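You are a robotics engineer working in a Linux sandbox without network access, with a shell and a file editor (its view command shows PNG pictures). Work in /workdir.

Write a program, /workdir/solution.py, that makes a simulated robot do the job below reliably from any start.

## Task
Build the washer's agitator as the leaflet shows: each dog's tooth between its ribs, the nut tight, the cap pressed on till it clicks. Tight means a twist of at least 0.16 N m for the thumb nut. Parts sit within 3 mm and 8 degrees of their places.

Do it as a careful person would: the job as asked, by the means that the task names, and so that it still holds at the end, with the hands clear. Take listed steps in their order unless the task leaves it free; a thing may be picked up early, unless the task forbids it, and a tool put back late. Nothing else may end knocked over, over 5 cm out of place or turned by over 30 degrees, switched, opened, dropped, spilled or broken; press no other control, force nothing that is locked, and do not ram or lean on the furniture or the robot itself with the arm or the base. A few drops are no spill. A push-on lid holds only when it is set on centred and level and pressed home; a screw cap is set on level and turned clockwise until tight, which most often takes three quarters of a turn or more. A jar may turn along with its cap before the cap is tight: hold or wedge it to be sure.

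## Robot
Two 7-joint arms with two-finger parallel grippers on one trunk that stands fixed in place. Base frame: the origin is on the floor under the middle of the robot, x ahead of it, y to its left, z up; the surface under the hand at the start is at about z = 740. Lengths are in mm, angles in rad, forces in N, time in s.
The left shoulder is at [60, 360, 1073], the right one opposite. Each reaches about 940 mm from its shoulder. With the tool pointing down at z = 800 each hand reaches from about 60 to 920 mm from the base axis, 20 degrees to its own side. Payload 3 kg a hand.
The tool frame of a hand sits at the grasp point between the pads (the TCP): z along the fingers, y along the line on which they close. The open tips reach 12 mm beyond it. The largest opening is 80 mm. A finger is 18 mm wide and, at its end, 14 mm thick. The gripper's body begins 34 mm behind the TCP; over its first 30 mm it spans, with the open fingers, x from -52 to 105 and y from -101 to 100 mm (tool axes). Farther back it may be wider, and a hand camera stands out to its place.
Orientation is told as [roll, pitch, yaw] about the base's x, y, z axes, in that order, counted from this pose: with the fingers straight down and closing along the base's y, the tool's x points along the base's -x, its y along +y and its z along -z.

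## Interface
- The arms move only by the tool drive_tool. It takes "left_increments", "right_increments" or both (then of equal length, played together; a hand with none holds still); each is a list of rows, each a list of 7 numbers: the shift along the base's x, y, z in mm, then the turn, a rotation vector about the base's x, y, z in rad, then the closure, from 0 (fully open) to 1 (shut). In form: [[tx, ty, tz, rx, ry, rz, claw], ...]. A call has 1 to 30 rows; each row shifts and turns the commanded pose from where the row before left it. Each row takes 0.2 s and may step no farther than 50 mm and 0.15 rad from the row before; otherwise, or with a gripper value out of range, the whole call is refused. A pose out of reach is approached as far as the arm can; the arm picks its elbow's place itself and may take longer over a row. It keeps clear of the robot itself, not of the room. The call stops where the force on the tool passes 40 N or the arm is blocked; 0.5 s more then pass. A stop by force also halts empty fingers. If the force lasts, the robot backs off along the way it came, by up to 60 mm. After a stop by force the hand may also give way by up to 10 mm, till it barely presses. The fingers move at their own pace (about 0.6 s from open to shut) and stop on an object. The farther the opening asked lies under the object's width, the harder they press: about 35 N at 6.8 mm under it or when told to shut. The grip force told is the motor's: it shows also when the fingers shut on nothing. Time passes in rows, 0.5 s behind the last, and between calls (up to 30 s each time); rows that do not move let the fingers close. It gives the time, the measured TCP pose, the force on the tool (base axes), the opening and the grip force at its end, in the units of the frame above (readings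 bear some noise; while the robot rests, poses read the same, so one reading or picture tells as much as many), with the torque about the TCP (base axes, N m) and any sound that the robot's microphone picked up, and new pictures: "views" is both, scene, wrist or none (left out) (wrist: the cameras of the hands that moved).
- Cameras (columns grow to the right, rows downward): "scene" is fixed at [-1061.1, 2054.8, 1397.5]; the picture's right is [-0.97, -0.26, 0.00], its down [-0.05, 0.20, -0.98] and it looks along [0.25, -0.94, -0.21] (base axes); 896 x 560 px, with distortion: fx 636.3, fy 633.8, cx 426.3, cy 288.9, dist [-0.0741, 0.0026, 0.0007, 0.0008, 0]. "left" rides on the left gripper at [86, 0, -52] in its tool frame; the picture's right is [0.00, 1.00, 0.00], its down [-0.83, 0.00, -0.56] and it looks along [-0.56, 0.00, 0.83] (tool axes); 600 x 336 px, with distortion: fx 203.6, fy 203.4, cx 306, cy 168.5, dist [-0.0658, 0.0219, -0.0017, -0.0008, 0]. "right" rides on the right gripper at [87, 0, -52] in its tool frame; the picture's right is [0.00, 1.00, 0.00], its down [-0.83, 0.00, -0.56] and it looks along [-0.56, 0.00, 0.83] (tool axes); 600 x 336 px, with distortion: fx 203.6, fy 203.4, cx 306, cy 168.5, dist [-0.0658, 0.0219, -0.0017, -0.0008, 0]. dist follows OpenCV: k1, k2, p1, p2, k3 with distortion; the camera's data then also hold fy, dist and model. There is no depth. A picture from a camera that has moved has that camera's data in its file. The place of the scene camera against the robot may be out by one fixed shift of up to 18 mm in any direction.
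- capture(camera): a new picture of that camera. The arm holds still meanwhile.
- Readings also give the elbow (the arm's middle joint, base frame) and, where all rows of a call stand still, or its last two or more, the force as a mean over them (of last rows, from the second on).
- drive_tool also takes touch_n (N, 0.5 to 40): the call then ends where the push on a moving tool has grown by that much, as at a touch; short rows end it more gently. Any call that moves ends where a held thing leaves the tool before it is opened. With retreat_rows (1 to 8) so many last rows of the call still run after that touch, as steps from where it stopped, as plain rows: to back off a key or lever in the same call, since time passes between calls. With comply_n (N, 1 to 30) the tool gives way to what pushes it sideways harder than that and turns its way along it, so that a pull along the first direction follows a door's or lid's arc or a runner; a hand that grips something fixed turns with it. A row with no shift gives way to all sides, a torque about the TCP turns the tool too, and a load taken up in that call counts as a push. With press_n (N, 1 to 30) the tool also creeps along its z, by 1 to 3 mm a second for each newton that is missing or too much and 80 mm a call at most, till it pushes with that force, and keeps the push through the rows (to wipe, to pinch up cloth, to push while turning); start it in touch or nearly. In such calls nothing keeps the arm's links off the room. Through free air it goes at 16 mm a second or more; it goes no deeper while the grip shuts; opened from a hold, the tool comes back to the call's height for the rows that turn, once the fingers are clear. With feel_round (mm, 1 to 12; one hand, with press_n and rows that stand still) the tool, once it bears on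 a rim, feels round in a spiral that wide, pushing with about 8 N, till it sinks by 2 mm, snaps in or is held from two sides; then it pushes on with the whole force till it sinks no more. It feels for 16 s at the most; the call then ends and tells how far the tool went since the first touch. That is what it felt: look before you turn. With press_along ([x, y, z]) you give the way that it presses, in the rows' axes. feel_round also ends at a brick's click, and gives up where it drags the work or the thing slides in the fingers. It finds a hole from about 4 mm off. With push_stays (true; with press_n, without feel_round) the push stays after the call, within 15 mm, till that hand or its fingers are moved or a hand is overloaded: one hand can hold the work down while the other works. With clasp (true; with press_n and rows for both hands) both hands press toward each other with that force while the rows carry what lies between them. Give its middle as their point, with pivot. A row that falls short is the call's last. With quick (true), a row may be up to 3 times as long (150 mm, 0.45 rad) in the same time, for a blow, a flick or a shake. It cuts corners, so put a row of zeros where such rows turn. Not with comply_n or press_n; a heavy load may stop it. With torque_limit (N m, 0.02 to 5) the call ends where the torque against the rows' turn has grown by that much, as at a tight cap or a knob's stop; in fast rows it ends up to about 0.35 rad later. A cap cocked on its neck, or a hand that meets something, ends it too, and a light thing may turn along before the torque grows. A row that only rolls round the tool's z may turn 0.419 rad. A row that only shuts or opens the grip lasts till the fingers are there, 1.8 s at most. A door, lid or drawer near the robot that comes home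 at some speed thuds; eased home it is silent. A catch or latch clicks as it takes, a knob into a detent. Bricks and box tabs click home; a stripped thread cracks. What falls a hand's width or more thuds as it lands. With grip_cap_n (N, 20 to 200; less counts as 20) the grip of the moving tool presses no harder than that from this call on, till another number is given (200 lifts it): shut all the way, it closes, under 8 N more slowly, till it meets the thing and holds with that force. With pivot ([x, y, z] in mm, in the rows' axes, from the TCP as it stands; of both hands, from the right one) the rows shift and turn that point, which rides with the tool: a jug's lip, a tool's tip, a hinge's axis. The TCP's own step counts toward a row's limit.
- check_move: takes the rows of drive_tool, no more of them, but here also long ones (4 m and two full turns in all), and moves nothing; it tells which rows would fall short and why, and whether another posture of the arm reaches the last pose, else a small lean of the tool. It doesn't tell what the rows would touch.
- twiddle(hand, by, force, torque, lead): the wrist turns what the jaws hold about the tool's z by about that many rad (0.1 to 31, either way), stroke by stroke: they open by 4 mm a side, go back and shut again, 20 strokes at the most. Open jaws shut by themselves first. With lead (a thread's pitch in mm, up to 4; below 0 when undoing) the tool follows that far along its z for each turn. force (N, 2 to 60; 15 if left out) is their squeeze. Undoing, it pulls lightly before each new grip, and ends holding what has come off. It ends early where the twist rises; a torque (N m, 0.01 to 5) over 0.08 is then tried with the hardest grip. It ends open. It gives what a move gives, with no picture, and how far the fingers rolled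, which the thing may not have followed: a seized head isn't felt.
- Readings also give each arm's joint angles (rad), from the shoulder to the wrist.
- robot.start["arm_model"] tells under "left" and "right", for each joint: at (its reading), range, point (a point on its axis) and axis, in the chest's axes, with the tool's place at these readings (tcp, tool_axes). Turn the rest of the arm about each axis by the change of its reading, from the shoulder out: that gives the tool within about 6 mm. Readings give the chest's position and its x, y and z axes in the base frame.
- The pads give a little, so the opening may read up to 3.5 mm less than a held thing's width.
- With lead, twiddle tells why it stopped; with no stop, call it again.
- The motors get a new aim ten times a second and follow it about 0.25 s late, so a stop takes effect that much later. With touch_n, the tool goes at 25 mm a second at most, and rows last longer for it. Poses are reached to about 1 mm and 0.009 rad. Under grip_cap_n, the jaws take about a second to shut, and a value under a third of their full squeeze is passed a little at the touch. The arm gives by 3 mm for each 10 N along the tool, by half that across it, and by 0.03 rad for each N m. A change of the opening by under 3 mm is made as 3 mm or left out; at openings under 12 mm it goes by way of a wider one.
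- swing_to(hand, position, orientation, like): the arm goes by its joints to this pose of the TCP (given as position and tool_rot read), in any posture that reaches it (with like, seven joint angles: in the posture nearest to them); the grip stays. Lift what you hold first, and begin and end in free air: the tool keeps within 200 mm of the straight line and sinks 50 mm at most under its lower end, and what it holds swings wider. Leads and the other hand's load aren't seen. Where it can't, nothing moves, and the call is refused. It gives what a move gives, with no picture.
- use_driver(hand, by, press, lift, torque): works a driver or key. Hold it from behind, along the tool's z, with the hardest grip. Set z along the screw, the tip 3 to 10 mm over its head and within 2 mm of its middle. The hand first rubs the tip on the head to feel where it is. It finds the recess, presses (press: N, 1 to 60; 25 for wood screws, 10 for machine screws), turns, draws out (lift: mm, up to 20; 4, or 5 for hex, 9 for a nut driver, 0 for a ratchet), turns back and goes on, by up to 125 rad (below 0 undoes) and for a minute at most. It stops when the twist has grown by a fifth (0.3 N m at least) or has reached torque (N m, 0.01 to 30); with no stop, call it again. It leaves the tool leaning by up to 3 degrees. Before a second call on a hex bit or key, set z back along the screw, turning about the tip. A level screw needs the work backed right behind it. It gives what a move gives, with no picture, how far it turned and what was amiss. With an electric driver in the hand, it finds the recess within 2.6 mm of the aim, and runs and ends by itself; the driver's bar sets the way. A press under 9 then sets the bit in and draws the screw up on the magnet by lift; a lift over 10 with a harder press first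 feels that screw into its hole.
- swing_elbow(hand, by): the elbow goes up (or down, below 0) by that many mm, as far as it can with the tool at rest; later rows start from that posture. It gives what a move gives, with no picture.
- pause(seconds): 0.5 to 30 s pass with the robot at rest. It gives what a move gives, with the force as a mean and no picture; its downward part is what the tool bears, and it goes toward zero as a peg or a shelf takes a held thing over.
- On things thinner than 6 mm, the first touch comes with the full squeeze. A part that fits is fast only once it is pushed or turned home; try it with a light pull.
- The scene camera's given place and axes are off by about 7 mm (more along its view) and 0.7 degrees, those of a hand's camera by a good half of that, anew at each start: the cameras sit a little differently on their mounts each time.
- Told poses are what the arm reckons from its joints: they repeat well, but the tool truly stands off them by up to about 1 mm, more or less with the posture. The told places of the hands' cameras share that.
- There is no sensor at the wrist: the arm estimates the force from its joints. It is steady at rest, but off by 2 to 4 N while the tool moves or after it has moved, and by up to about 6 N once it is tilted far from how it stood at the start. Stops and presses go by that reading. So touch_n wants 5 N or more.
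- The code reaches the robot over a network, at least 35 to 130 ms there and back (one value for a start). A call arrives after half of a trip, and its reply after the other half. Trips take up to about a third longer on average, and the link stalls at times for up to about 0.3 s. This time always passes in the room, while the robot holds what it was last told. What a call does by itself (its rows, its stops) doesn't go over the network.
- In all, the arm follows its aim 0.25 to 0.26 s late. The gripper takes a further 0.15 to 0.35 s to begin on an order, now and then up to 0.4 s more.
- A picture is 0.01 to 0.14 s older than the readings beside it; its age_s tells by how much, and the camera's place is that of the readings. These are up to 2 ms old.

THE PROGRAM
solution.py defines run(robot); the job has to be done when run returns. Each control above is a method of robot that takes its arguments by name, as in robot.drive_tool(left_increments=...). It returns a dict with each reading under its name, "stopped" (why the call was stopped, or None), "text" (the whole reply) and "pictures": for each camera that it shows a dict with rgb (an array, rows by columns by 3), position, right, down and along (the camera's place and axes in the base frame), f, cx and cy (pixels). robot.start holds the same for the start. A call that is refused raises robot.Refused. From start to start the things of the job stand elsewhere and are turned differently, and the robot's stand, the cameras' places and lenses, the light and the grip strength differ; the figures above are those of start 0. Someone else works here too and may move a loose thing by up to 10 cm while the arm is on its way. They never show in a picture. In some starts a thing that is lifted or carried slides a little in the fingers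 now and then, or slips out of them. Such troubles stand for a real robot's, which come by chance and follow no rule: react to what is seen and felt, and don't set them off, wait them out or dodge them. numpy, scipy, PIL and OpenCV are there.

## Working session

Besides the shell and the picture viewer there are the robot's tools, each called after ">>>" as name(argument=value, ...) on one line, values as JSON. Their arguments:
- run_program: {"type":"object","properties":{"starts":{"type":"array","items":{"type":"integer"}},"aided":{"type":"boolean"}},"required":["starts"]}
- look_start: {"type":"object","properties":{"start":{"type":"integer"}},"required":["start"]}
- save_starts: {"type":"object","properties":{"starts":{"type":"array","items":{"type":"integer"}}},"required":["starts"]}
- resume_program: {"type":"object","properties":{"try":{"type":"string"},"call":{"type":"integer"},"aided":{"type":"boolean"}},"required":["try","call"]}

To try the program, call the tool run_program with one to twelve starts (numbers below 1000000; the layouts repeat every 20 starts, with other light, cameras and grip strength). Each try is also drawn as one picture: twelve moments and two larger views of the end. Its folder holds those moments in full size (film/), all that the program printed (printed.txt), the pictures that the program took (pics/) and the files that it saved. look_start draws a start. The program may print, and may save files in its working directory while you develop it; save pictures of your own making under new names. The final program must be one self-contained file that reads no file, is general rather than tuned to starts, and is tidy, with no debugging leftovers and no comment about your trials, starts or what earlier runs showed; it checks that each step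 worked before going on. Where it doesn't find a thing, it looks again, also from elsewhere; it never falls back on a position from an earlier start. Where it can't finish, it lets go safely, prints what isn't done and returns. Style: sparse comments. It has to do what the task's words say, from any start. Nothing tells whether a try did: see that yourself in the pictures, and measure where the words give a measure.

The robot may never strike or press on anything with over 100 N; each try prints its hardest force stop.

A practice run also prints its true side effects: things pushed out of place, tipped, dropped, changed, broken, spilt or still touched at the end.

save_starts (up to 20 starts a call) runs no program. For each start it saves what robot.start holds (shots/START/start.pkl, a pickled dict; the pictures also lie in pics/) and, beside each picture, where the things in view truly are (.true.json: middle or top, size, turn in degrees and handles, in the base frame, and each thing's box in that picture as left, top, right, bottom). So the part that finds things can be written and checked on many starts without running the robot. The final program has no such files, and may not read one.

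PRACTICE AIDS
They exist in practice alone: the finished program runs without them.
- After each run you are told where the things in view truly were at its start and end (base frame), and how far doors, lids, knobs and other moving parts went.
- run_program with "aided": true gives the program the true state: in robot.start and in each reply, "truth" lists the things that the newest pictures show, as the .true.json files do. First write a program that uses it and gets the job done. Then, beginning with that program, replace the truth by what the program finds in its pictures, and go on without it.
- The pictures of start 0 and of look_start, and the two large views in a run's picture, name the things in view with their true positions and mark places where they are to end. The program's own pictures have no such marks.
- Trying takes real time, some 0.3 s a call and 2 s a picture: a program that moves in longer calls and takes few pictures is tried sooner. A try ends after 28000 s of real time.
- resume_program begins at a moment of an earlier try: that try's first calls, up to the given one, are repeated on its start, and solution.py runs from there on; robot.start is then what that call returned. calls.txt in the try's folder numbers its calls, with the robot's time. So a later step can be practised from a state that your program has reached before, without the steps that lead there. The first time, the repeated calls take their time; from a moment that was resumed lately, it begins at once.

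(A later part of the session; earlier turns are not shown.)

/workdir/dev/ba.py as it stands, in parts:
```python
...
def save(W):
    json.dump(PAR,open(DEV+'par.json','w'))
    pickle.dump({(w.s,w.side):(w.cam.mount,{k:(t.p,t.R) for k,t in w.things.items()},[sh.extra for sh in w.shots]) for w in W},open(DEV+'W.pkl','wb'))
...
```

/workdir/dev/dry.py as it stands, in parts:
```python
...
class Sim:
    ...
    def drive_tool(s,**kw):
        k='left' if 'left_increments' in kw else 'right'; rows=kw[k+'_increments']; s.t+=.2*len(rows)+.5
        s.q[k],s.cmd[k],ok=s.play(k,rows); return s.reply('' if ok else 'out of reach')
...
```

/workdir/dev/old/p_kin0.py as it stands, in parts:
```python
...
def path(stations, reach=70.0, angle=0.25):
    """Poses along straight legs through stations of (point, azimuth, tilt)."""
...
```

>>> run_program(starts=[130,131,132,133,134,135,136,137,138,139], aided=false)

```text
start 130: the program ran to its end; ended at 703 s after 350 calls; force stops 0; side effects: none; picture: runs/041_start130/film.png
truly, at the start (base frame, mm): agitator base middle [407.0, -18.0, 841.0], turned -106.0 degrees; thrust ring middle [559.0, 250.0, 748.0], turned -92.0 degrees; ratchet cam middle [552.0, 355.0, 753.0], turned -92.0 degrees; ratchet dog middle [387.0, 346.0, 753.0], turned -82.0 degrees; ratchet dog middle [385.0, 268.0, 753.0], turned -107.0 degrees; ratchet dog middle [457.0, 342.0, 753.0], turned -100.0 degrees; ratchet dog middle [455.0, 270.0, 753.0], turned -72.0 degrees; spiral auger middle [518.0, -303.0, 796.0], turned -91.0 degrees; bronze bearing middle [384.0, -226.0, 748.0], turned -91.0 degrees; thumb nut middle [358.0, -293.0, 751.0], turned -91.0 degrees; agitator cap middle [387.0, -370.0, 767.0],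 turned -91.0 degrees; blue ratchet tray middle [476.0, 312.0, 746.0], turned -92.0 degrees; blue auger tray middle [458.0, -303.0, 746.0], turned -91.0 degrees; agitator leaflet middle [787.0, -77.0, 873.0], turned -98.0 degrees
truly, at the end (base frame, mm): agitator base middle [407.0, -18.0, 841.0], turned -106.0 degrees; spiral auger middle [407.0, -18.0, 868.0], turned -78.0 degrees; agitator cap middle [407.0, -18.0, 935.0], turned -106.0 degrees

start 131: the program ran to its end; ended at 615 s after 301 calls; force stops 0; side effects: none; picture: runs/041_start131/film.png
truly, at the start (base frame, mm): agitator base middle [585.0, 84.0, 841.0], turned -8.0 degrees; thrust ring middle [645.0, 354.0, 748.0], turned -90.0 degrees; ratchet cam middle [634.0, 459.0, 753.0], turned -90.0 degrees; ratchet dog middle [470.0, 444.0, 753.0], turned -80.0 degrees; ratchet dog middle [471.0, 367.0, 753.0], turned -105.0 degrees; ratchet dog middle [540.0, 443.0, 753.0], turned -98.0 degrees; ratchet dog middle [541.0, 371.0, 753.0], turned -70.0 degrees; spiral auger middle [625.0, -181.0, 796.0], turned -90.0 degrees; bronze bearing middle [490.0, -105.0, 748.0], turned -90.0 degrees; thumb nut middle [465.0, -171.0, 751.0], turned -90.0 degrees; agitator cap middle [494.0, -248.0, 767.0], turned -90.0 degrees; blue ratchet tray middle [560.0, 414.0, 746.0], turned -90.0 degrees; blue auger tray middle [565.0, -180.0, 746.0], turned -90.0 degrees
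truly, at the end (base frame, mm): agitator base middle [585.0, 84.0, 841.0], turned -8.0 degrees; ratchet cam middle [585.0, 85.0, 837.0], turned -99.0 degrees; ratchet dog middle [607.0, 64.0, 843.0], turned -54.0 degrees; ratchet dog middle [564.0, 62.0, 843.0], turned -143.0 degrees; ratchet dog middle [606.0, 107.0, 843.0], turned 36.0 degrees; ratchet dog middle [562.0, 105.0, 843.0], turned 126.0 degrees; spiral auger middle [585.0, 85.0, 868.0], turned -99.0 degrees; bronze bearing middle [585.0, 85.0, 924.0], turned -99.0 degrees; thumb nut middle [585.0, 84.0, 936.0], turned -98.0 degrees; agitator cap middle [585.0, 85.0, 935.0], turned -99.0 degrees

start 132: the program ran to its end; ended at 667 s after 331 calls; force stops 0; side effects: none; picture: runs/041_start132/film.png
truly, at the start (base frame, mm): agitator base middle [462.0, -67.0, 841.0], turned -102.0 degrees; thrust ring middle [528.0, 160.0, 748.0], turned -97.0 degrees; ratchet cam middle [530.0, 265.0, 753.0], turned -97.0 degrees; ratchet dog middle [365.0, 271.0, 753.0], turned -87.0 degrees; ratchet dog middle [356.0, 194.0, 753.0], turned -112.0 degrees; ratchet dog middle [435.0, 261.0, 753.0], turned -105.0 degrees; ratchet dog middle [426.0, 189.0, 753.0], turned -77.0 degrees; spiral auger middle [527.0, -386.0, 796.0], turned -85.0 degrees; bronze bearing middle [385.0, -324.0, 748.0], turned -85.0 degrees; thumb nut middle [367.0, -393.0, 751.0], turned -85.0 degrees; agitator cap middle [403.0, -466.0, 767.0], turned -85.0 degrees; agitator leaflet middle [764.0, 56.0, 873.0], turned -99.0 degrees; blue auger tray middle [467.0, -392.0, 746.0], turned -85.0 degrees; blue ratchet tray middle [450.0, 229.0, 746.0], turned -97.0 degrees
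truly, at the end (base frame, mm): agitator base middle [462.0, -67.0, 841.0], turned -102.0 degrees; ratchet cam middle [462.0, -67.0, 837.0], turned 168.0 degrees; ratchet dog middle [483.0, -89.0, 843.0], turned -57.0 degrees; ratchet dog middle [441.0, -45.0, 843.0], turned 123.0 degrees; ratchet dog middle [484.0, -45.0, 843.0], turned 32.0 degrees; ratchet dog middle [440.0, -88.0, 843.0], turned -147.0 degrees; spiral auger middle [462.0, -66.0, 868.0], turned -97.0 degrees; bronze bearing middle [462.0, -67.0, 924.0], turned -67.0 degrees; thumb nut middle [462.0, -67.0, 936.0], turned -95.0 degrees; agitator cap middle [462.0, -66.0, 935.0], turned -97.0 degrees
Trying again: the dog has been moved.
Trying again: the dog has been moved.

start 133: the program ran to its end; ended at 599 s after 296 calls; force stops 0; side effects: none; picture: runs/041_start133/film.png
truly, at the start (base frame, mm): agitator base middle [449.0, -56.0, 841.0], turned 110.0 degrees; thrust ring middle [519.0, 180.0, 748.0], turned -95.0 degrees; ratchet cam middle [519.0, 286.0, 753.0], turned -95.0 degrees; ratchet dog middle [354.0, 287.0, 753.0], turned -85.0 degrees; ratchet dog middle [346.0, 210.0, 753.0], turned -110.0 degrees; ratchet dog middle [423.0, 279.0, 753.0], turned -103.0 degrees; ratchet dog middle [416.0, 207.0, 753.0], turned -75.0 degrees; spiral auger middle [522.0, -368.0, 796.0], turned -96.0 degrees; bronze bearing middle [396.0, -279.0, 748.0], turned -96.0 degrees; thumb nut middle [364.0, -343.0, 751.0], turned -96.0 degrees; agitator cap middle [385.0, -421.0, 767.0], turned -96.0 degrees; blue auger tray middle [462.0, -361.0, 746.0], turned -96.0 degrees; blue ratchet tray middle [440.0, 248.0, 746.0], turned -95.0 degrees; agitator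 leaflet middle [793.0, -86.0, 873.0], turned -95.0 degrees
truly, at the end (base frame, mm): agitator base middle [449.0, -56.0, 841.0], turned 110.0 degrees; ratchet cam middle [449.0, -56.0, 837.0], turned -160.0 degrees; ratchet dog middle [442.0, -86.0, 843.0], turned -116.0 degrees; ratchet dog middle [420.0, -49.0, 843.0], turned 155.0 degrees; ratchet dog middle [479.0, -64.0, 843.0], turned -24.0 degrees; ratchet dog middle [457.0, -27.0, 843.0], turned 66.0 degrees; spiral auger middle [449.0, -56.0, 868.0], turned -106.0 degrees; bronze bearing middle [450.0, -56.0, 924.0], turned -107.0 degrees; thumb nut middle [449.0, -56.0, 936.0], turned -106.0 degrees; agitator cap middle [449.0, -56.0, 935.0], turned -107.0 degrees

start 134: the program ran to its end; ended at 599 s after 304 calls; force stops 0; side effects: none; picture: runs/041_start134/film.png
truly, at the start (base frame, mm): agitator base middle [469.0, -60.0, 841.0], turned 93.0 degrees; thrust ring middle [628.0, 191.0, 748.0], turned -93.0 degrees; ratchet cam middle [623.0, 297.0, 753.0], turned -93.0 degrees; ratchet dog middle [459.0, 291.0, 753.0], turned -83.0 degrees; ratchet dog middle [455.0, 213.0, 753.0], turned -108.0 degrees; ratchet dog middle [528.0, 285.0, 753.0], turned -101.0 degrees; ratchet dog middle [525.0, 213.0, 753.0], turned -73.0 degrees; spiral auger middle [619.0, -321.0, 796.0], turned -83.0 degrees; thumb nut middle [459.0, -333.0, 751.0], turned -83.0 degrees; agitator cap middle [498.0, -405.0, 767.0], turned -83.0 degrees; blue ratchet tray middle [546.0, 255.0, 746.0], turned -93.0 degrees; blue auger tray middle [559.0, -328.0, 746.0], turned -83.0 degrees; agitator leaflet middle [882.0, -9.0, 873.0], turned -81.0 degrees; blue tape gun middle [561.0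, 644.0, 769.0], turned 10.0 degrees
truly, at the end (base frame, mm): agitator base middle [469.0, -60.0, 841.0], turned 93.0 degrees; ratchet cam middle [469.0, -60.0, 837.0], turned -175.0 degrees; ratchet dog middle [442.0, -45.0, 843.0], turned 140.0 degrees; ratchet dog middle [454.0, -86.0, 843.0], turned -128.0 degrees; ratchet dog middle [483.0, -33.0, 843.0], turned 52.0 degrees; ratchet dog middle [496.0, -74.0, 843.0], turned -38.0 degrees; spiral auger middle [468.0, -59.0, 868.0], turned -77.0 degrees; bronze bearing middle [469.0, -60.0, 924.0], turned -79.0 degrees; thumb nut middle [469.0, -60.0, 936.0], turned -80.0 degrees; agitator cap middle [468.0, -59.0, 935.0], turned -80.0 degrees

start 135: the program ran to its end; ended at 783 s after 398 calls; force stops 0; side effects: none; picture: runs/041_start135/film.png
truly, at the start (base frame, mm): agitator base middle [383.0, -115.0, 841.0], turned -10.0 degrees; thrust ring middle [548.0, 131.0, 748.0], turned -85.0 degrees; ratchet cam middle [529.0, 235.0, 753.0], turned -85.0 degrees; ratchet dog middle [366.0, 207.0, 753.0], turned -75.0 degrees; ratchet dog middle [373.0, 129.0, 753.0], turned -100.0 degrees; ratchet dog middle [436.0, 211.0, 753.0], turned -93.0 degrees; ratchet dog middle [442.0, 139.0, 753.0], turned -65.0 degrees; spiral auger middle [517.0, -419.0, 796.0], turned -80.0 degrees; bronze bearing middle [371.0, -368.0, 748.0], turned -80.0 degrees; thumb nut middle [358.0, -438.0, 751.0], turned -80.0 degrees; agitator cap middle [401.0, -508.0, 767.0], turned -80.0 degrees; blue ratchet tray middle [458.0, 183.0, 746.0], turned -85.0 degrees; blue auger tray middle [458.0, -429.0, 746.0], turned -80.0 degrees; agitator leaflet middle [773.0, -191.0, 873.0], turned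 -89.0 degrees
truly, at the end (base frame, mm): agitator base middle [383.0, -116.0, 841.0], turned -10.0 degrees; ratchet cam middle [383.0, -116.0, 837.0], turned -9.0 degrees; ratchet dog middle [363.0, -138.0, 843.0], turned -144.0 degrees; ratchet dog middle [406.0, -136.0, 843.0], turned -54.0 degrees; ratchet dog middle [361.0, -95.0, 843.0], turned 125.0 degrees; ratchet dog middle [404.0, -93.0, 843.0], turned 38.0 degrees; spiral auger middle [383.0, -115.0, 868.0], turned -86.0 degrees; bronze bearing middle [383.0, -116.0, 924.0], turned -90.0 degrees; agitator cap middle [383.0, -115.0, 935.0], turned -91.0 degrees
Trying again: the grip on the dog is not right.

start 136: the program ran to its end; ended at 641 s after 314 calls; force stops 0; side effects: none; picture: runs/041_start136/film.png
truly, at the start (base frame, mm): agitator base middle [388.0, 42.0, 841.0], turned -41.0 degrees; thrust ring middle [524.0, 281.0, 748.0], turned -93.0 degrees; ratchet cam middle [520.0, 386.0, 753.0], turned -93.0 degrees; ratchet dog middle [356.0, 382.0, 753.0], turned -83.0 degrees; ratchet dog middle [351.0, 305.0, 753.0], turned -108.0 degrees; ratchet dog middle [425.0, 376.0, 753.0], turned -101.0 degrees; ratchet dog middle [421.0, 304.0, 753.0], turned -73.0 degrees; spiral auger middle [518.0, -298.0, 796.0], turned -99.0 degrees; bronze bearing middle [397.0, -202.0, 748.0], turned -99.0 degrees; thumb nut middle [361.0, -264.0, 751.0], turned -99.0 degrees; agitator cap middle [378.0, -344.0, 767.0], turned -99.0 degrees; blue ratchet tray middle [443.0, 346.0, 746.0], turned -93.0 degrees; agitator leaflet middle [768.0, 10.0, 873.0], turned -85.0 degrees; blue auger tray middle [459.0, -288.0, 746.0], turned -99.0 degrees
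truly, at the end (base frame, mm): agitator base middle [388.0, 42.0, 841.0], turned -41.0 degrees; ratchet cam middle [388.0, 42.0, 837.0], turned -131.0 degrees; ratchet dog middle [417.0, 50.0, 843.0], turned 4.0 degrees; ratchet dog middle [380.0, 71.0, 843.0], turned 95.0 degrees; ratchet dog middle [396.0, 12.0, 843.0], turned -86.0 degrees; ratchet dog middle [359.0, 33.0, 843.0], turned -176.0 degrees; spiral auger middle [388.0, 42.0, 868.0], turned -110.0 degrees; agitator cap middle [388.0, 42.0, 935.0], turned -110.0 degrees

start 137: the program ran to its end; ended at 600 s after 301 calls; force stops 0; side effects: none; picture: runs/041_start137/film.png
truly, at the start (base frame, mm): agitator base middle [542.0, -21.0, 841.0], turned 160.0 degrees; thrust ring middle [651.0, 205.0, 748.0], turned -88.0 degrees; ratchet cam middle [636.0, 310.0, 753.0], turned -88.0 degrees; ratchet dog middle [473.0, 289.0, 753.0], turned -78.0 degrees; ratchet dog middle [476.0, 212.0, 753.0], turned -103.0 degrees; ratchet dog middle [543.0, 290.0, 753.0], turned -96.0 degrees; ratchet dog middle [546.0, 218.0, 753.0], turned -68.0 degrees; spiral auger middle [630.0, -307.0, 796.0], turned -91.0 degrees; bronze bearing middle [496.0, -230.0, 748.0], turned -91.0 degrees; thumb nut middle [470.0, -297.0, 751.0], turned -91.0 degrees; agitator cap middle [499.0, -374.0, 767.0], turned -91.0 degrees; blue ratchet tray middle [563.0, 262.0, 746.0], turned -88.0 degrees; blue auger tray middle [570.0, -307.0, 746.0], turned -91.0 degrees; agitator leaflet middle [887.0, -69.0, 873.0], turned -90.0 degrees
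truly, at the end (base frame, mm): agitator base middle [542.0, -21.0, 841.0], turned 159.0 degrees; ratchet cam middle [543.0, -20.0, 837.0], turned -111.0 degrees; ratchet dog middle [518.0, -38.0, 843.0], turned -154.0 degrees; ratchet dog middle [567.0, -2.0, 843.0], turned 26.0 degrees; ratchet dog middle [560.0, -45.0, 843.0], turned -61.0 degrees; ratchet dog middle [525.0, 5.0, 843.0], turned 114.0 degrees; spiral auger middle [542.0, -20.0, 868.0], turned -81.0 degrees; bronze bearing middle [542.0, -21.0, 924.0], turned -81.0 degrees; agitator cap middle [542.0, -20.0, 935.0], turned -82.0 degrees

start 138: the program ran to its end; ended at 594 s after 307 calls; force stops 0; side effects: none; picture: runs/041_start138/film.png
truly, at the start (base frame, mm): agitator base middle [460.0, -20.0, 841.0], turned 167.0 degrees; thrust ring middle [553.0, 267.0, 748.0], turned -81.0 degrees; ratchet cam middle [527.0, 369.0, 753.0], turned -81.0 degrees; ratchet dog middle [367.0, 330.0, 753.0], turned -71.0 degrees; ratchet dog middle [379.0, 253.0, 753.0], turned -96.0 degrees; ratchet dog middle [436.0, 339.0, 753.0], turned -89.0 degrees; ratchet dog middle [447.0, 267.0, 753.0], turned -61.0 degrees; spiral auger middle [534.0, -305.0, 796.0], turned -92.0 degrees; bronze bearing middle [403.0, -225.0, 748.0], turned -92.0 degrees; thumb nut middle [375.0, -291.0, 751.0], turned -92.0 degrees; agitator cap middle [402.0, -368.0, 767.0], turned -92.0 degrees; blue auger tray middle [474.0, -303.0, 746.0], turned -92.0 degrees; blue ratchet tray middle [459.0, 313.0, 746.0], turned -81.0 degrees; agitator leaflet middle [766.0, 50.0, 873.0], turned -86.0 degrees
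truly, at the end (base frame, mm): agitator base middle [460.0, -20.0, 841.0], turned 167.0 degrees; ratchet cam middle [460.0, -20.0, 837.0], turned -12.0 degrees; ratchet dog middle [438.0, -42.0, 843.0], turned -147.0 degrees; ratchet dog middle [482.0, 1.0, 843.0], turned 33.0 degrees; ratchet dog middle [481.0, -42.0, 843.0], turned -51.0 degrees; ratchet dog middle [439.0, 1.0, 843.0], turned 122.0 degrees; spiral auger middle [460.0, -21.0, 868.0], turned -105.0 degrees; bronze bearing middle [460.0, -20.0, 924.0], turned -105.0 degrees; thumb nut middle [460.0, -20.0, 936.0], turned -94.0 degrees; agitator cap middle [460.0, -21.0, 935.0], turned -105.0 degrees

start 139: the program ran to its end; ended at 602 s after 306 calls; force stops 0; side effects: none; picture: runs/041_start139/film.png
truly, at the start (base frame, mm): agitator base middle [449.0, -34.0, 841.0], turned -172.0 degrees; thrust ring middle [582.0, 244.0, 748.0], turned -100.0 degrees; ratchet cam middle [590.0, 349.0, 753.0], turned -100.0 degrees; ratchet dog middle [425.0, 363.0, 753.0], turned -90.0 degrees; ratchet dog middle [412.0, 287.0, 753.0], turned -115.0 degrees; ratchet dog middle [494.0, 350.0, 753.0], turned -108.0 degrees; ratchet dog middle [482.0, 279.0, 753.0], turned -80.0 degrees; spiral auger middle [568.0, -335.0, 796.0], turned -95.0 degrees; bronze bearing middle [440.0, -249.0, 748.0], turned -95.0 degrees; thumb nut middle [409.0, -313.0, 751.0], turned -95.0 degrees; agitator cap middle [433.0, -392.0, 767.0], turned -95.0 degrees; blue ratchet tray middle [508.0, 318.0, 746.0], turned -100.0 degrees; blue auger tray middle [508.0, -330.0, 746.0], turned -95.0 degrees; agitator leaflet middle [844.0, -32.0, 873.0], turned -94.0 degrees
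truly, at the end (base frame, mm): agitator base middle [449.0, -34.0, 841.0], turned -172.0 degrees; ratchet cam middle [448.0, -34.0, 837.0], turned -82.0 degrees; ratchet dog middle [476.0, -47.0, 843.0], turned -37.0 degrees; ratchet dog middle [462.0, -6.0, 843.0], turned 53.0 degrees; ratchet dog middle [436.0, -61.0, 843.0], turned -127.0 degrees; ratchet dog middle [420.0, -21.0, 843.0], turned 143.0 degrees; spiral auger middle [449.0, -33.0, 868.0], turned -87.0 degrees; bronze bearing middle [449.0, -34.0, 924.0], turned -87.0 degrees; thumb nut middle [449.0, -34.0, 936.0], turned -78.0 degrees; agitator cap middle [449.0, -33.0, 935.0], turned -87.0 degrees
```

```bash
cd /workdir; tail -14 runs/041_start130/calls.txt | tr '\n' ';'; echo; ls runs/041_start130/pics | grep png | tr '\n' ' '; echo; ls runs/041_start135/pics | grep png | tr '\n' ' '
python - <<'E'
from PIL import Image, ImageDraw
import glob,os
fs=sorted(glob.glob('runs/041_start135/pics/*_left.png'))[7:55]
W,H=225,126
im=Image.new('RGB',(W*8,H*6))
for k,f in enumerate(fs):
    t=Image.open(f).convert('RGB').resize((W,H)); ImageDraw.Draw(t).text((2,2),os.path.basename(f)[:3],fill=(255,255,0)); im.paste(t,(k%8*W,k//8*H))
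im.save('/tmp/sheet135.png')
E
```

```text
337 682.2 s drive_tool;338 683.6 s drive_tool;339 684.7 s drive_tool;340 685.7 s drive_tool;341 686.7 s drive_tool;342 687.8 s drive_tool;343 690.7 s drive_tool;344 692.9 s drive_tool;345 694.8 s drive_tool;346 696.4 s drive_tool;347 697.2 s drive_tool;348 698.3 s drive_tool;349 699.4 s check_move;350 702.7 s drive_tool;
000_left.png 000_right.png 000_scene.png 005_left.png 009_left.png 013_left.png 017_left.png 020_left.png 024_left.png 027_left.png 034_right.png 037_right.png 041_right.png 044_right.png 048_right.png 052_right.png 055_right.png 062_left.png 066_left.png 077_left.png 088_left.png 090_left.png 094_left.png 096_left.png 103_left.png 113_left.png 115_left.png 119_left.png 124_left.png 132_left.png 139_left.png 145_left.png 147_left.png 150_left.png 156_left.png 165_left.png 168_left.png 173_left.png 176_left.png 179_left.png 181_left.png 189_left.png 192_left.png 201_left.png 203_left.png 210_left.png 215_left.png 224_left.png 230_left.png 236_left.png 238_left.png 243_left.png 246_left.png 249_left.png 255_right.png 258_right.png 261_right.png 265_right.png 268_right.png 271_right.png 274_right.png 278_right.png 283_right.png 292_right.png 302_right.png 304_right.png 308_right.png 310_right.png 316_right.png 328_right.png 330_right.png 333_right.png 336_right.png 345_right.png 362_right.png 366_right.png 370_right.png 379_right.png 390_right.png 
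000_left.png 000_right.png 000_scene.png 005_left.png 009_left.png 012_left.png 016_left.png 020_left.png 024_left.png 034_left.png 041_right.png 044_right.png 048_right.png 051_right.png 055_right.png 059_right.png 062_right.png 070_left.png 076_left.png 084_left.png 095_left.png 097_left.png 101_left.png 104_left.png 111_left.png 118_left.png 120_left.png 124_left.png 129_left.png 139_left.png 144_left.png 151_left.png 153_left.png 160_left.png 162_left.png 172_left.png 178_left.png 184_left.png 186_left.png 189_left.png 195_left.png 207_right.png 212_left.png 216_left.png 219_left.png 222_left.png 226_left.png 229_left.png 234_left.png 249_left.png 258_left.png 261_left.png 264_left.png 267_left.png 271_left.png 274_left.png 278_left.png 282_left.png 285_left.png 291_left.png 295_left.png 302_left.png 304_left.png 307_left.png 312_left.png 319_left.png 323_left.png 328_left.png 330_left.png 336_right.png 338_right.png 345_right.png 358_right.png 360_right.png 363_right.png 368_right.png 376_right.png 385_right.png 387_right.png 390_right.png 394_right.png 401_right.png 417_right.png 421_right.png 424_right.png 433_right.png 440_right.png 
```

View /tmp/sheet135.png

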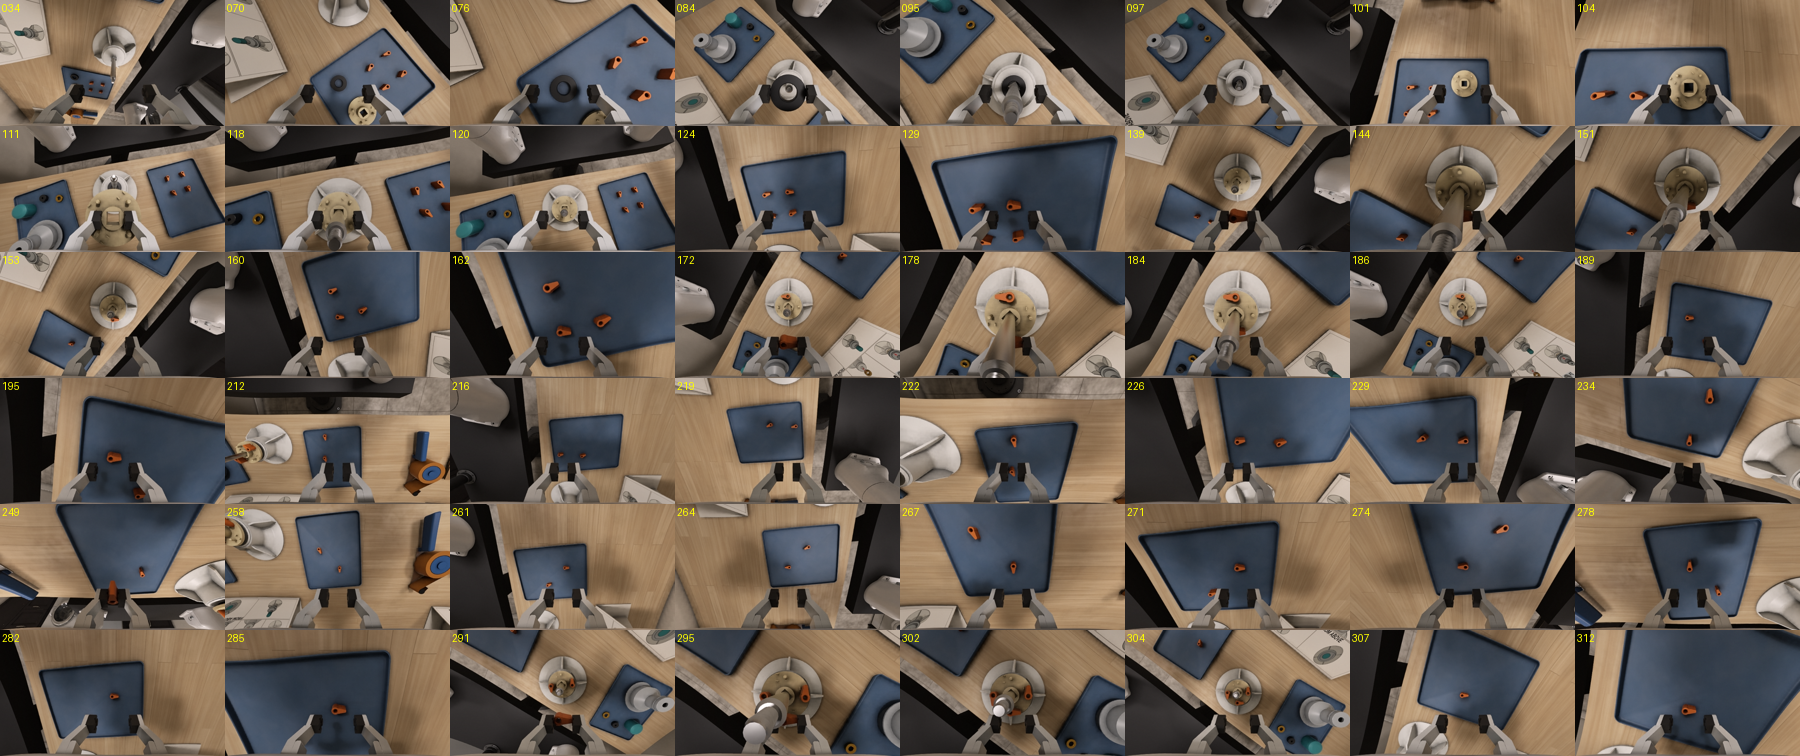

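```bash
cd /workdir; cmp solution.py dev/final_v2.py && cat > solution.py <<'E'
def run(robot):
    seen = {}
    def note(r):
        for t in r.get("truth") or []:
            seen[t["name"], tuple(round(v) for v in t["centre"])] = (t["yaw"], t.get("tilt"))
    note(robot.start)
    for cam in ("right", "left", "scene"):
        note(robot.capture(camera=cam))
    for step in ([0, 0, 40], [-40, 0, 0], [-40, 0, 0], [0, 40, 0], [0, 40, 0], [40, 0, 0], [40, 0, 0], [40, 0, 0], [40, 0, 0], [0, -40, 0], [0, -40, 0], [0, -40, 0], [0, -40, 0]):
        note(robot.drive_tool(right_increments=[[*step, 0, 0, 0, 0.1], [0] * 6 + [0.1]], views="wrist"))
    for k, v in sorted(seen.items()):
        print(k, v)
E
```

```text
(no output)
```

>>> resume_program(try="041_start130", call=348, aided=true)

```text
start 130: the program ran to its end; ended at 713 s after 16 calls; force stops 0; side effects: none; picture: runs/042_start130/film.png
truly, at the start (base frame, mm): agitator base middle [407.0, -18.0, 841.0], turned -106.0 degrees; thrust ring middle [559.0, 250.0, 748.0], turned -92.0 degrees; ratchet cam middle [552.0, 355.0, 753.0], turned -92.0 degrees; ratchet dog middle [387.0, 346.0, 753.0], turned -82.0 degrees; ratchet dog middle [385.0, 268.0, 753.0], turned -107.0 degrees; ratchet dog middle [457.0, 342.0, 753.0], turned -100.0 degrees; ratchet dog middle [455.0, 270.0, 753.0], turned -72.0 degrees; spiral auger middle [518.0, -303.0, 796.0], turned -91.0 degrees; bronze bearing middle [384.0, -226.0, 748.0], turned -91.0 degrees; thumb nut middle [358.0, -293.0, 751.0], turned -91.0 degrees; agitator cap middle [387.0, -370.0, 767.0], turned -91.0 degrees; blue ratchet tray middle [476.0, 312.0, 746.0], turned -92.0 degrees; blue auger tray middle [458.0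, -303.0, 746.0], turned -91.0 degrees; agitator leaflet middle [787.0, -77.0, 873.0], turned -98.0 degrees
truly, at the end (base frame, mm): agitator base middle [407.0, -18.0, 841.0], turned -106.0 degrees; spiral auger middle [407.0, -18.0, 868.0], turned -78.0 degrees; agitator cap middle [407.0, -18.0, 935.0], turned -106.0 degrees; blue auger tray middle [458.0, -303.0, 746.0], turned -91.0 degrees; agitator leaflet middle [787.0, -77.0, 873.0], turned -98.0 degrees
('agitator base', (407, -18, 841)) (-106.0, 0)
('agitator cap', (407, -18, 935)) (-106.0, 0)
('agitator leaflet', (787, -77, 873)) (-98.0, 0)
('blue auger tray', (458, -303, 746)) (-91.0, 0)
('blue ratchet tray', (476, 312, 746)) (-92.0, 0)
('bronze bearing', (407, -18, 924)) (-76.0, 0)
('ratchet cam', (407, -18, 837)) (-105.0, 0)
('ratchet dog', (384, -38, 843)) (-151.0, 0)
('ratchet dog', (387, 5, 843)) (120.0, 0)
('ratchet dog', (427, -41, 843)) (-59.0, 0)
('ratchet dog', (430, 2, 843)) (30.0, 0)
('spiral auger', (407, -18, 868)) (-78.0, 0)
('thrust ring', (407, -18, 823)) (-138.0, 0)
('thumb nut', (407, -18, 936)) (-105.0, 0)
```

```bash
cd /workdir; cp dev/final_v2.py solution.py; cmp solution.py runs/041_start139/solution.py && echo same
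```

```text
same
```

>>> run_program(starts=[140,141,142,143,144,145,146,147,148,149], aided=false)

```text
start 140: the program ran to its end; ended at 616 s after 317 calls; force stops 0; side effects: none; picture: runs/043_start140/film.png
truly, at the start (base frame, mm): agitator base middle [448.0, 19.0, 841.0], turned 100.0 degrees; thrust ring middle [583.0, 251.0, 748.0], turned -98.0 degrees; ratchet cam middle [589.0, 357.0, 753.0], turned -98.0 degrees; ratchet dog middle [424.0, 367.0, 753.0], turned -88.0 degrees; ratchet dog middle [413.0, 290.0, 753.0], turned -113.0 degrees; ratchet dog middle [493.0, 355.0, 753.0], turned -106.0 degrees; ratchet dog middle [482.0, 284.0, 753.0], turned -78.0 degrees; spiral auger middle [580.0, -318.0, 796.0], turned -89.0 degrees; agitator cap middle [451.0, -387.0, 767.0], turned -89.0 degrees; blue ratchet tray middle [508.0, 323.0, 746.0], turned -98.0 degrees; agitator leaflet middle [843.0, -17.0, 873.0], turned -75.0 degrees; blue auger tray middle [520.0, -319.0, 746.0], turned -89.0 degrees
truly, at the end (base frame, mm): agitator base middle [448.0, 19.0, 841.0], turned 100.0 degrees; ratchet cam middle [448.0, 19.0, 837.0], turned -81.0 degrees; ratchet dog middle [476.0, 6.0, 843.0], turned -35.0 degrees; ratchet dog middle [461.0, 46.0, 843.0], turned 56.0 degrees; ratchet dog middle [435.0, -9.0, 843.0], turned -126.0 degrees; ratchet dog middle [420.0, 32.0, 843.0], turned 143.0 degrees; spiral auger middle [448.0, 19.0, 868.0], turned -79.0 degrees; bronze bearing middle [448.0, 19.0, 924.0], turned -79.0 degrees; thumb nut middle [448.0, 19.0, 936.0], turned -76.0 degrees; agitator cap middle [448.0, 19.0, 935.0], turned -80.0 degrees

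start 141: the program ran to its end; ended at 614 s after 308 calls; force stops 0; side effects: none; picture: runs/043_start141/film.png
truly, at the start (base frame, mm): agitator base middle [524.0, -48.0, 841.0], turned 71.0 degrees; thrust ring middle [605.0, 204.0, 748.0], turned -81.0 degrees; ratchet cam middle [579.0, 306.0, 753.0], turned -81.0 degrees; ratchet dog middle [419.0, 267.0, 753.0], turned -71.0 degrees; ratchet dog middle [431.0, 190.0, 753.0], turned -96.0 degrees; ratchet dog middle [489.0, 276.0, 753.0], turned -89.0 degrees; ratchet dog middle [499.0, 204.0, 753.0], turned -61.0 degrees; spiral auger middle [576.0, -386.0, 796.0], turned -90.0 degrees; bronze bearing middle [441.0, -310.0, 748.0], turned -90.0 degrees; thumb nut middle [416.0, -377.0, 751.0], turned -90.0 degrees; agitator cap middle [445.0, -453.0, 767.0], turned -90.0 degrees; blue auger tray middle [516.0, -385.0, 746.0], turned -90.0 degrees; blue ratchet tray middle [512.0, 250.0, 746.0], turned -81.0 degrees; agitator leaflet middle [819.0, -43.0, 873.0], turned -96.0 degrees
truly, at the end (base frame, mm): agitator base middle [524.0, -48.0, 841.0], turned 71.0 degrees; ratchet cam middle [524.0, -48.0, 837.0], turned -108.0 degrees; ratchet dog middle [506.0, -24.0, 843.0], turned 118.0 degrees; ratchet dog middle [501.0, -67.0, 843.0], turned -153.0 degrees; ratchet dog middle [543.0, -72.0, 843.0], turned -63.0 degrees; ratchet dog middle [548.0, -29.0, 843.0], turned 27.0 degrees; spiral auger middle [524.0, -48.0, 868.0], turned -79.0 degrees; bronze bearing middle [524.0, -49.0, 924.0], turned -79.0 degrees; agitator cap middle [524.0, -48.0, 935.0], turned -79.0 degrees

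start 142: the program ran to its end; ended at 715 s after 345 calls; force stops 0; side effects: none; picture: runs/043_start142/film.png
truly, at the start (base frame, mm): agitator base middle [517.0, 76.0, 841.0], turned 72.0 degrees; thrust ring middle [579.0, 362.0, 748.0], turned -93.0 degrees; ratchet cam middle [574.0, 467.0, 753.0], turned -93.0 degrees; ratchet dog middle [410.0, 462.0, 753.0], turned -83.0 degrees; ratchet dog middle [405.0, 384.0, 753.0], turned -108.0 degrees; ratchet dog middle [480.0, 456.0, 753.0], turned -101.0 degrees; ratchet dog middle [475.0, 384.0, 753.0], turned -73.0 degrees; spiral auger middle [575.0, -230.0, 796.0], turned -84.0 degrees; bronze bearing middle [432.0, -171.0, 748.0], turned -84.0 degrees; thumb nut middle [415.0, -240.0, 751.0], turned -84.0 degrees; agitator cap middle [453.0, -312.0, 767.0], turned -84.0 degrees; blue ratchet tray middle [497.0, 426.0, 746.0], turned -93.0 degrees; blue auger tray middle [515.0, -237.0, 746.0], turned -84.0 degrees; agitator leaflet middle [831.0, 142.0, 873.0], turned -81.0 degrees; blue tape gun middle [511.0, 794.0, 769.0], turned 10.0 degrees
truly, at the end (base frame, mm): agitator base middle [517.0, 76.0, 841.0], turned 72.0 degrees; ratchet cam middle [517.0, 76.0, 837.0], turned -108.0 degrees; ratchet dog middle [541.0, 95.0, 843.0], turned 27.0 degrees; ratchet dog middle [536.0, 52.0, 843.0], turned -63.0 degrees; ratchet dog middle [493.0, 57.0, 843.0], turned -154.0 degrees; ratchet dog middle [498.0, 99.0, 843.0], turned 118.0 degrees; spiral auger middle [517.0, 76.0, 868.0], turned -71.0 degrees; bronze bearing middle [517.0, 76.0, 924.0], turned -71.0 degrees; agitator cap middle [517.0, 76.0, 935.0], turned -72.0 degrees
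Trying again: the dog has been moved.

start 143: the program ran to its end; ended at 621 s after 325 calls; force stops 0; side effects: none; picture: runs/043_start143/film.png
truly, at the start (base frame, mm): agitator base middle [601.0, 6.0, 841.0], turned -152.0 degrees; thrust ring middle [660.0, 232.0, 748.0], turned -91.0 degrees; ratchet cam middle [652.0, 337.0, 753.0], turned -91.0 degrees; ratchet dog middle [487.0, 325.0, 753.0], turned -81.0 degrees; ratchet dog middle [486.0, 248.0, 753.0], turned -106.0 degrees; ratchet dog middle [557.0, 322.0, 753.0], turned -99.0 degrees; ratchet dog middle [556.0, 250.0, 753.0], turned -71.0 degrees; spiral auger middle [619.0, -290.0, 796.0], turned -82.0 degrees; bronze bearing middle [475.0, -235.0, 748.0], turned -82.0 degrees; thumb nut middle [460.0, -305.0, 751.0], turned -82.0 degrees; agitator cap middle [500.0, -375.0, 767.0], turned -82.0 degrees; blue ratchet tray middle [576.0, 293.0, 746.0], turned -91.0 degrees; blue auger tray middle [560.0, -298.0, 746.0], turned -82.0 degrees; agitator leaflet middle [858.0, -27.0, 873.0], turned -89.0 degrees
truly, at the end (base frame, mm): agitator base middle [601.0, 6.0, 841.0], turned -152.0 degrees; ratchet cam middle [601.0, 6.0, 837.0], turned -61.0 degrees; ratchet dog middle [632.0, 4.0, 843.0], turned -17.0 degrees; ratchet dog middle [570.0, 9.0, 843.0], turned 164.0 degrees; ratchet dog middle [599.0, -24.0, 843.0], turned -107.0 degrees; ratchet dog middle [603.0, 37.0, 843.0], turned 74.0 degrees; spiral auger middle [602.0, 6.0, 868.0], turned -84.0 degrees; agitator cap middle [602.0, 6.0, 935.0], turned -84.0 degrees

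start 144: the program ran to its end; ended at 734 s after 348 calls; force stops 0; side effects: none; picture: runs/043_start144/film.png
truly, at the start (base frame, mm): agitator base middle [585.0, -55.0, 841.0], turned -3.0 degrees; thrust ring middle [635.0, 156.0, 748.0], turned -89.0 degrees; ratchet cam middle [624.0, 261.0, 753.0], turned -89.0 degrees; ratchet dog middle [460.0, 246.0, 753.0], turned -79.0 degrees; ratchet dog middle [461.0, 168.0, 753.0], turned -104.0 degrees; ratchet dog middle [530.0, 244.0, 753.0], turned -97.0 degrees; ratchet dog middle [531.0, 172.0, 753.0], turned -69.0 degrees; spiral auger middle [619.0, -314.0, 796.0], turned -83.0 degrees; bronze bearing middle [475.0, -257.0, 748.0], turned -83.0 degrees; thumb nut middle [459.0, -327.0, 751.0], turned -83.0 degrees; agitator cap middle [499.0, -398.0, 767.0], turned -83.0 degrees; blue ratchet tray middle [550.0, 215.0, 746.0], turned -89.0 degrees; blue auger tray middle [559.0, -322.0, 746.0], turned -83.0 degrees; agitator leaflet middle [859.0, -76.0, 873.0], turned -88.0 degrees
truly, at the end (base frame, mm): agitator base middle [585.0, -55.0, 841.0], turned -3.0 degrees; ratchet cam middle [585.0, -55.0, 837.0], turned -93.0 degrees; ratchet dog middle [603.0, -31.0, 843.0], turned 42.0 degrees; ratchet dog middle [609.0, -73.0, 843.0], turned -48.0 degrees; ratchet dog middle [561.0, -37.0, 843.0], turned 133.0 degrees; ratchet dog middle [567.0, -79.0, 843.0], turned -137.0 degrees; spiral auger middle [585.0, -54.0, 868.0], turned -85.0 degrees; bronze bearing middle [585.0, -55.0, 924.0], turned -84.0 degrees; thumb nut middle [585.0, -55.0, 936.0], turned -84.0 degrees; agitator cap middle [585.0, -54.0, 935.0], turned -86.0 degrees
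Trying again: the grip on the cam is not right.

start 145: the program ran to its end; ended at 897 s after 455 calls; force stops 0; side effects: none; picture: runs/043_start145/film.png
truly, at the start (base frame, mm): agitator base middle [494.0, -22.0, 841.0], turned -19.0 degrees; thrust ring middle [603.0, 256.0, 748.0], turned -81.0 degrees; ratchet cam middle [577.0, 358.0, 753.0], turned -81.0 degrees; ratchet dog middle [417.0, 319.0, 753.0], turned -71.0 degrees; ratchet dog middle [429.0, 243.0, 753.0], turned -96.0 degrees; ratchet dog middle [486.0, 328.0, 753.0], turned -89.0 degrees; ratchet dog middle [497.0, 257.0, 753.0], turned -61.0 degrees; spiral auger middle [580.0, -310.0, 796.0], turned -90.0 degrees; bronze bearing middle [445.0, -234.0, 748.0], turned -90.0 degrees; thumb nut middle [420.0, -301.0, 751.0], turned -90.0 degrees; agitator cap middle [449.0, -377.0, 767.0], turned -90.0 degrees; blue ratchet tray middle [510.0, 302.0, 746.0], turned -81.0 degrees; blue auger tray middle [520.0, -310.0, 746.0], turned -90.0 degrees; agitator leaflet middle [824.0, -57.0, 873.0], turned -91.0 degrees
truly, at the end (base frame, mm): agitator base middle [494.0, -22.0, 841.0], turned -19.0 degrees; ratchet cam middle [494.0, -22.0, 837.0], turned -109.0 degrees; ratchet dog middle [469.0, -41.0, 843.0], turned -155.0 degrees; ratchet dog middle [475.0, 2.0, 843.0], turned 116.0 degrees; ratchet dog middle [512.0, -46.0, 843.0], turned -63.0 degrees; ratchet dog middle [518.0, -3.0, 843.0], turned 26.0 degrees; spiral auger middle [494.0, -21.0, 868.0], turned -82.0 degrees; bronze bearing middle [494.0, -22.0, 924.0], turned -80.0 degrees; agitator cap middle [494.0, -21.0, 935.0], turned -103.0 degrees
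Trying again: the auger is not where it was.
Trying again: the cap has slipped out of the fingers.

start 146: the program ran to its end; ended at 607 s after 294 calls; force stops 0; side effects: none; picture: runs/043_start146/film.png
truly, at the start (base frame, mm): agitator base middle [602.0, 47.0, 841.0], turned 97.0 degrees; thrust ring middle [628.0, 305.0, 748.0], turned -90.0 degrees; ratchet cam middle [618.0, 410.0, 753.0], turned -90.0 degrees; ratchet dog middle [454.0, 396.0, 753.0], turned -80.0 degrees; ratchet dog middle [454.0, 318.0, 753.0], turned -105.0 degrees; ratchet dog middle [524.0, 394.0, 753.0], turned -98.0 degrees; ratchet dog middle [524.0, 322.0, 753.0], turned -70.0 degrees; spiral auger middle [637.0, -222.0, 796.0], turned -91.0 degrees; bronze bearing middle [504.0, -144.0, 748.0], turned -91.0 degrees; thumb nut middle [477.0, -210.0, 751.0], turned -91.0 degrees; agitator cap middle [506.0, -287.0, 767.0], turned -91.0 degrees; blue ratchet tray middle [543.0, 365.0, 746.0], turned -90.0 degrees; blue auger tray middle [577.0, -220.0, 746.0], turned -91.0 degrees
truly, at the end (base frame, mm): agitator base middle [602.0, 47.0, 841.0], turned 97.0 degrees; ratchet cam middle [602.0, 47.0, 837.0], turned -176.0 degrees; ratchet dog middle [629.0, 32.0, 843.0], turned -40.0 degrees; ratchet dog middle [617.0, 74.0, 843.0], turned 49.0 degrees; ratchet dog middle [587.0, 20.0, 843.0], turned -131.0 degrees; ratchet dog middle [576.0, 62.0, 843.0], turned 141.0 degrees; spiral auger middle [603.0, 47.0, 868.0], turned -85.0 degrees; bronze bearing middle [603.0, 47.0, 924.0], turned -85.0 degrees; thumb nut middle [602.0, 47.0, 936.0], turned -85.0 degrees; agitator cap middle [603.0, 47.0, 935.0], turned -82.0 degrees

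start 147: the program ran to its end; ended at 630 s after 314 calls; force stops 0; side effects: none; picture: runs/043_start147/film.png
truly, at the start (base frame, mm): agitator base middle [435.0, 4.0, 841.0], turned 96.0 degrees; thrust ring middle [525.0, 250.0, 748.0], turned -97.0 degrees; ratchet cam middle [527.0, 355.0, 753.0], turned -97.0 degrees; ratchet dog middle [362.0, 360.0, 753.0], turned -87.0 degrees; ratchet dog middle [353.0, 283.0, 753.0], turned -112.0 degrees; ratchet dog middle [431.0, 350.0, 753.0], turned -105.0 degrees; ratchet dog middle [423.0, 278.0, 753.0], turned -77.0 degrees; spiral auger middle [520.0, -273.0, 796.0], turned -83.0 degrees; bronze bearing middle [377.0, -216.0, 748.0], turned -83.0 degrees; thumb nut middle [360.0, -285.0, 751.0], turned -83.0 degrees; agitator cap middle [400.0, -357.0, 767.0], turned -83.0 degrees; agitator leaflet middle [786.0, -88.0, 873.0], turned -89.0 degrees; blue auger tray middle [461.0, -281.0, 746.0], turned -83.0 degrees; blue ratchet tray middle [447.0, 319.0, 746.0], turned -97.0 degrees
truly, at the end (base frame, mm): agitator base middle [435.0, 4.0, 841.0], turned 96.0 degrees; ratchet cam middle [435.0, 4.0, 837.0], turned -84.0 degrees; ratchet dog middle [462.0, -10.0, 843.0], turned -39.0 degrees; ratchet dog middle [408.0, 18.0, 843.0], turned 141.0 degrees; ratchet dog middle [421.0, -23.0, 843.0], turned -128.0 degrees; ratchet dog middle [449.0, 31.0, 843.0], turned 52.0 degrees; spiral auger middle [435.0, 4.0, 868.0], turned -76.0 degrees; agitator cap middle [435.0, 4.0, 935.0], turned -77.0 degrees
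Trying again: the dog has been moved.

start 148: the program ran to its end; ended at 625 s after 306 calls; force stops 0; side effects: none; picture: runs/043_start148/film.png
truly, at the start (base frame, mm): agitator base middle [483.0, 38.0, 841.0], turned -85.0 degrees; thrust ring middle [570.0, 250.0, 748.0], turned -96.0 degrees; ratchet cam middle [571.0, 356.0, 753.0], turned -96.0 degrees; ratchet dog middle [406.0, 358.0, 753.0], turned -86.0 degrees; ratchet dog middle [398.0, 281.0, 753.0], turned -111.0 degrees; ratchet dog middle [475.0, 350.0, 753.0], turned -104.0 degrees; ratchet dog middle [468.0, 278.0, 753.0], turned -76.0 degrees; spiral auger middle [573.0, -254.0, 796.0], turned -89.0 degrees; bronze bearing middle [437.0, -180.0, 748.0], turned -89.0 degrees; thumb nut middle [412.0, -247.0, 751.0], turned -89.0 degrees; agitator cap middle [443.0, -323.0, 767.0], turned -89.0 degrees; blue ratchet tray middle [492.0, 319.0, 746.0], turned -96.0 degrees; agitator leaflet middle [818.0, -76.0, 873.0], turned -80.0 degrees; blue auger tray middle [513.0, -254.0, 746.0], turned -89.0 degrees
truly, at the end (base frame, mm): agitator base middle [483.0, 38.0, 841.0], turned -85.0 degrees; ratchet cam middle [483.0, 38.0, 837.0], turned -87.0 degrees; ratchet dog middle [510.0, 22.0, 843.0], turned -41.0 degrees; ratchet dog middle [499.0, 64.0, 843.0], turned 48.0 degrees; ratchet dog middle [468.0, 12.0, 843.0], turned -131.0 degrees; ratchet dog middle [458.0, 54.0, 843.0], turned 140.0 degrees; spiral auger middle [483.0, 38.0, 868.0], turned -84.0 degrees; bronze bearing middle [483.0, 38.0, 924.0], turned -84.0 degrees; thumb nut middle [483.0, 38.0, 936.0], turned -81.0 degrees; agitator cap middle [483.0, 38.0, 935.0], turned -84.0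 degrees

start 149: the program ran to its end; ended at 625 s after 306 calls; force stops 0; side effects: none; picture: runs/043_start149/film.png
truly, at the start (base frame, mm): agitator base middle [470.0, -101.0, 841.0], turned -14.0 degrees; thrust ring middle [635.0, 173.0, 748.0], turned -87.0 degrees; ratchet cam middle [620.0, 278.0, 753.0], turned -87.0 degrees; ratchet dog middle [456.0, 255.0, 753.0], turned -77.0 degrees; ratchet dog middle [460.0, 178.0, 753.0], turned -102.0 degrees; ratchet dog middle [526.0, 257.0, 753.0], turned -95.0 degrees; ratchet dog middle [530.0, 185.0, 753.0], turned -67.0 degrees; spiral auger middle [633.0, -400.0, 796.0], turned -93.0 degrees; bronze bearing middle [502.0, -318.0, 748.0], turned -93.0 degrees; thumb nut middle [474.0, -383.0, 751.0], turned -93.0 degrees; agitator cap middle [500.0, -461.0, 767.0], turned -93.0 degrees; blue ratchet tray middle [547.0, 229.0, 746.0], turned -87.0 degrees; blue auger tray middle [573.0, -396.0, 746.0], turned -93.0 degrees
truly, at the end (base frame, mm): agitator base middle [471.0, -102.0, 841.0], turned -15.0 degrees; ratchet cam middle [471.0, -102.0, 837.0], turned 164.0 degrees; ratchet dog middle [452.0, -78.0, 843.0], turned 119.0 degrees; ratchet dog middle [448.0, -121.0, 843.0], turned -151.0 degrees; ratchet dog middle [491.0, -125.0, 843.0], turned -61.0 degrees; ratchet dog middle [495.0, -82.0, 843.0], turned 30.0 degrees; spiral auger middle [472.0, -102.0, 868.0], turned -108.0 degrees; bronze bearing middle [472.0, -102.0, 924.0], turned -108.0 degrees; agitator cap middle [472.0, -102.0, 935.0], turned -78.0 degrees
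```

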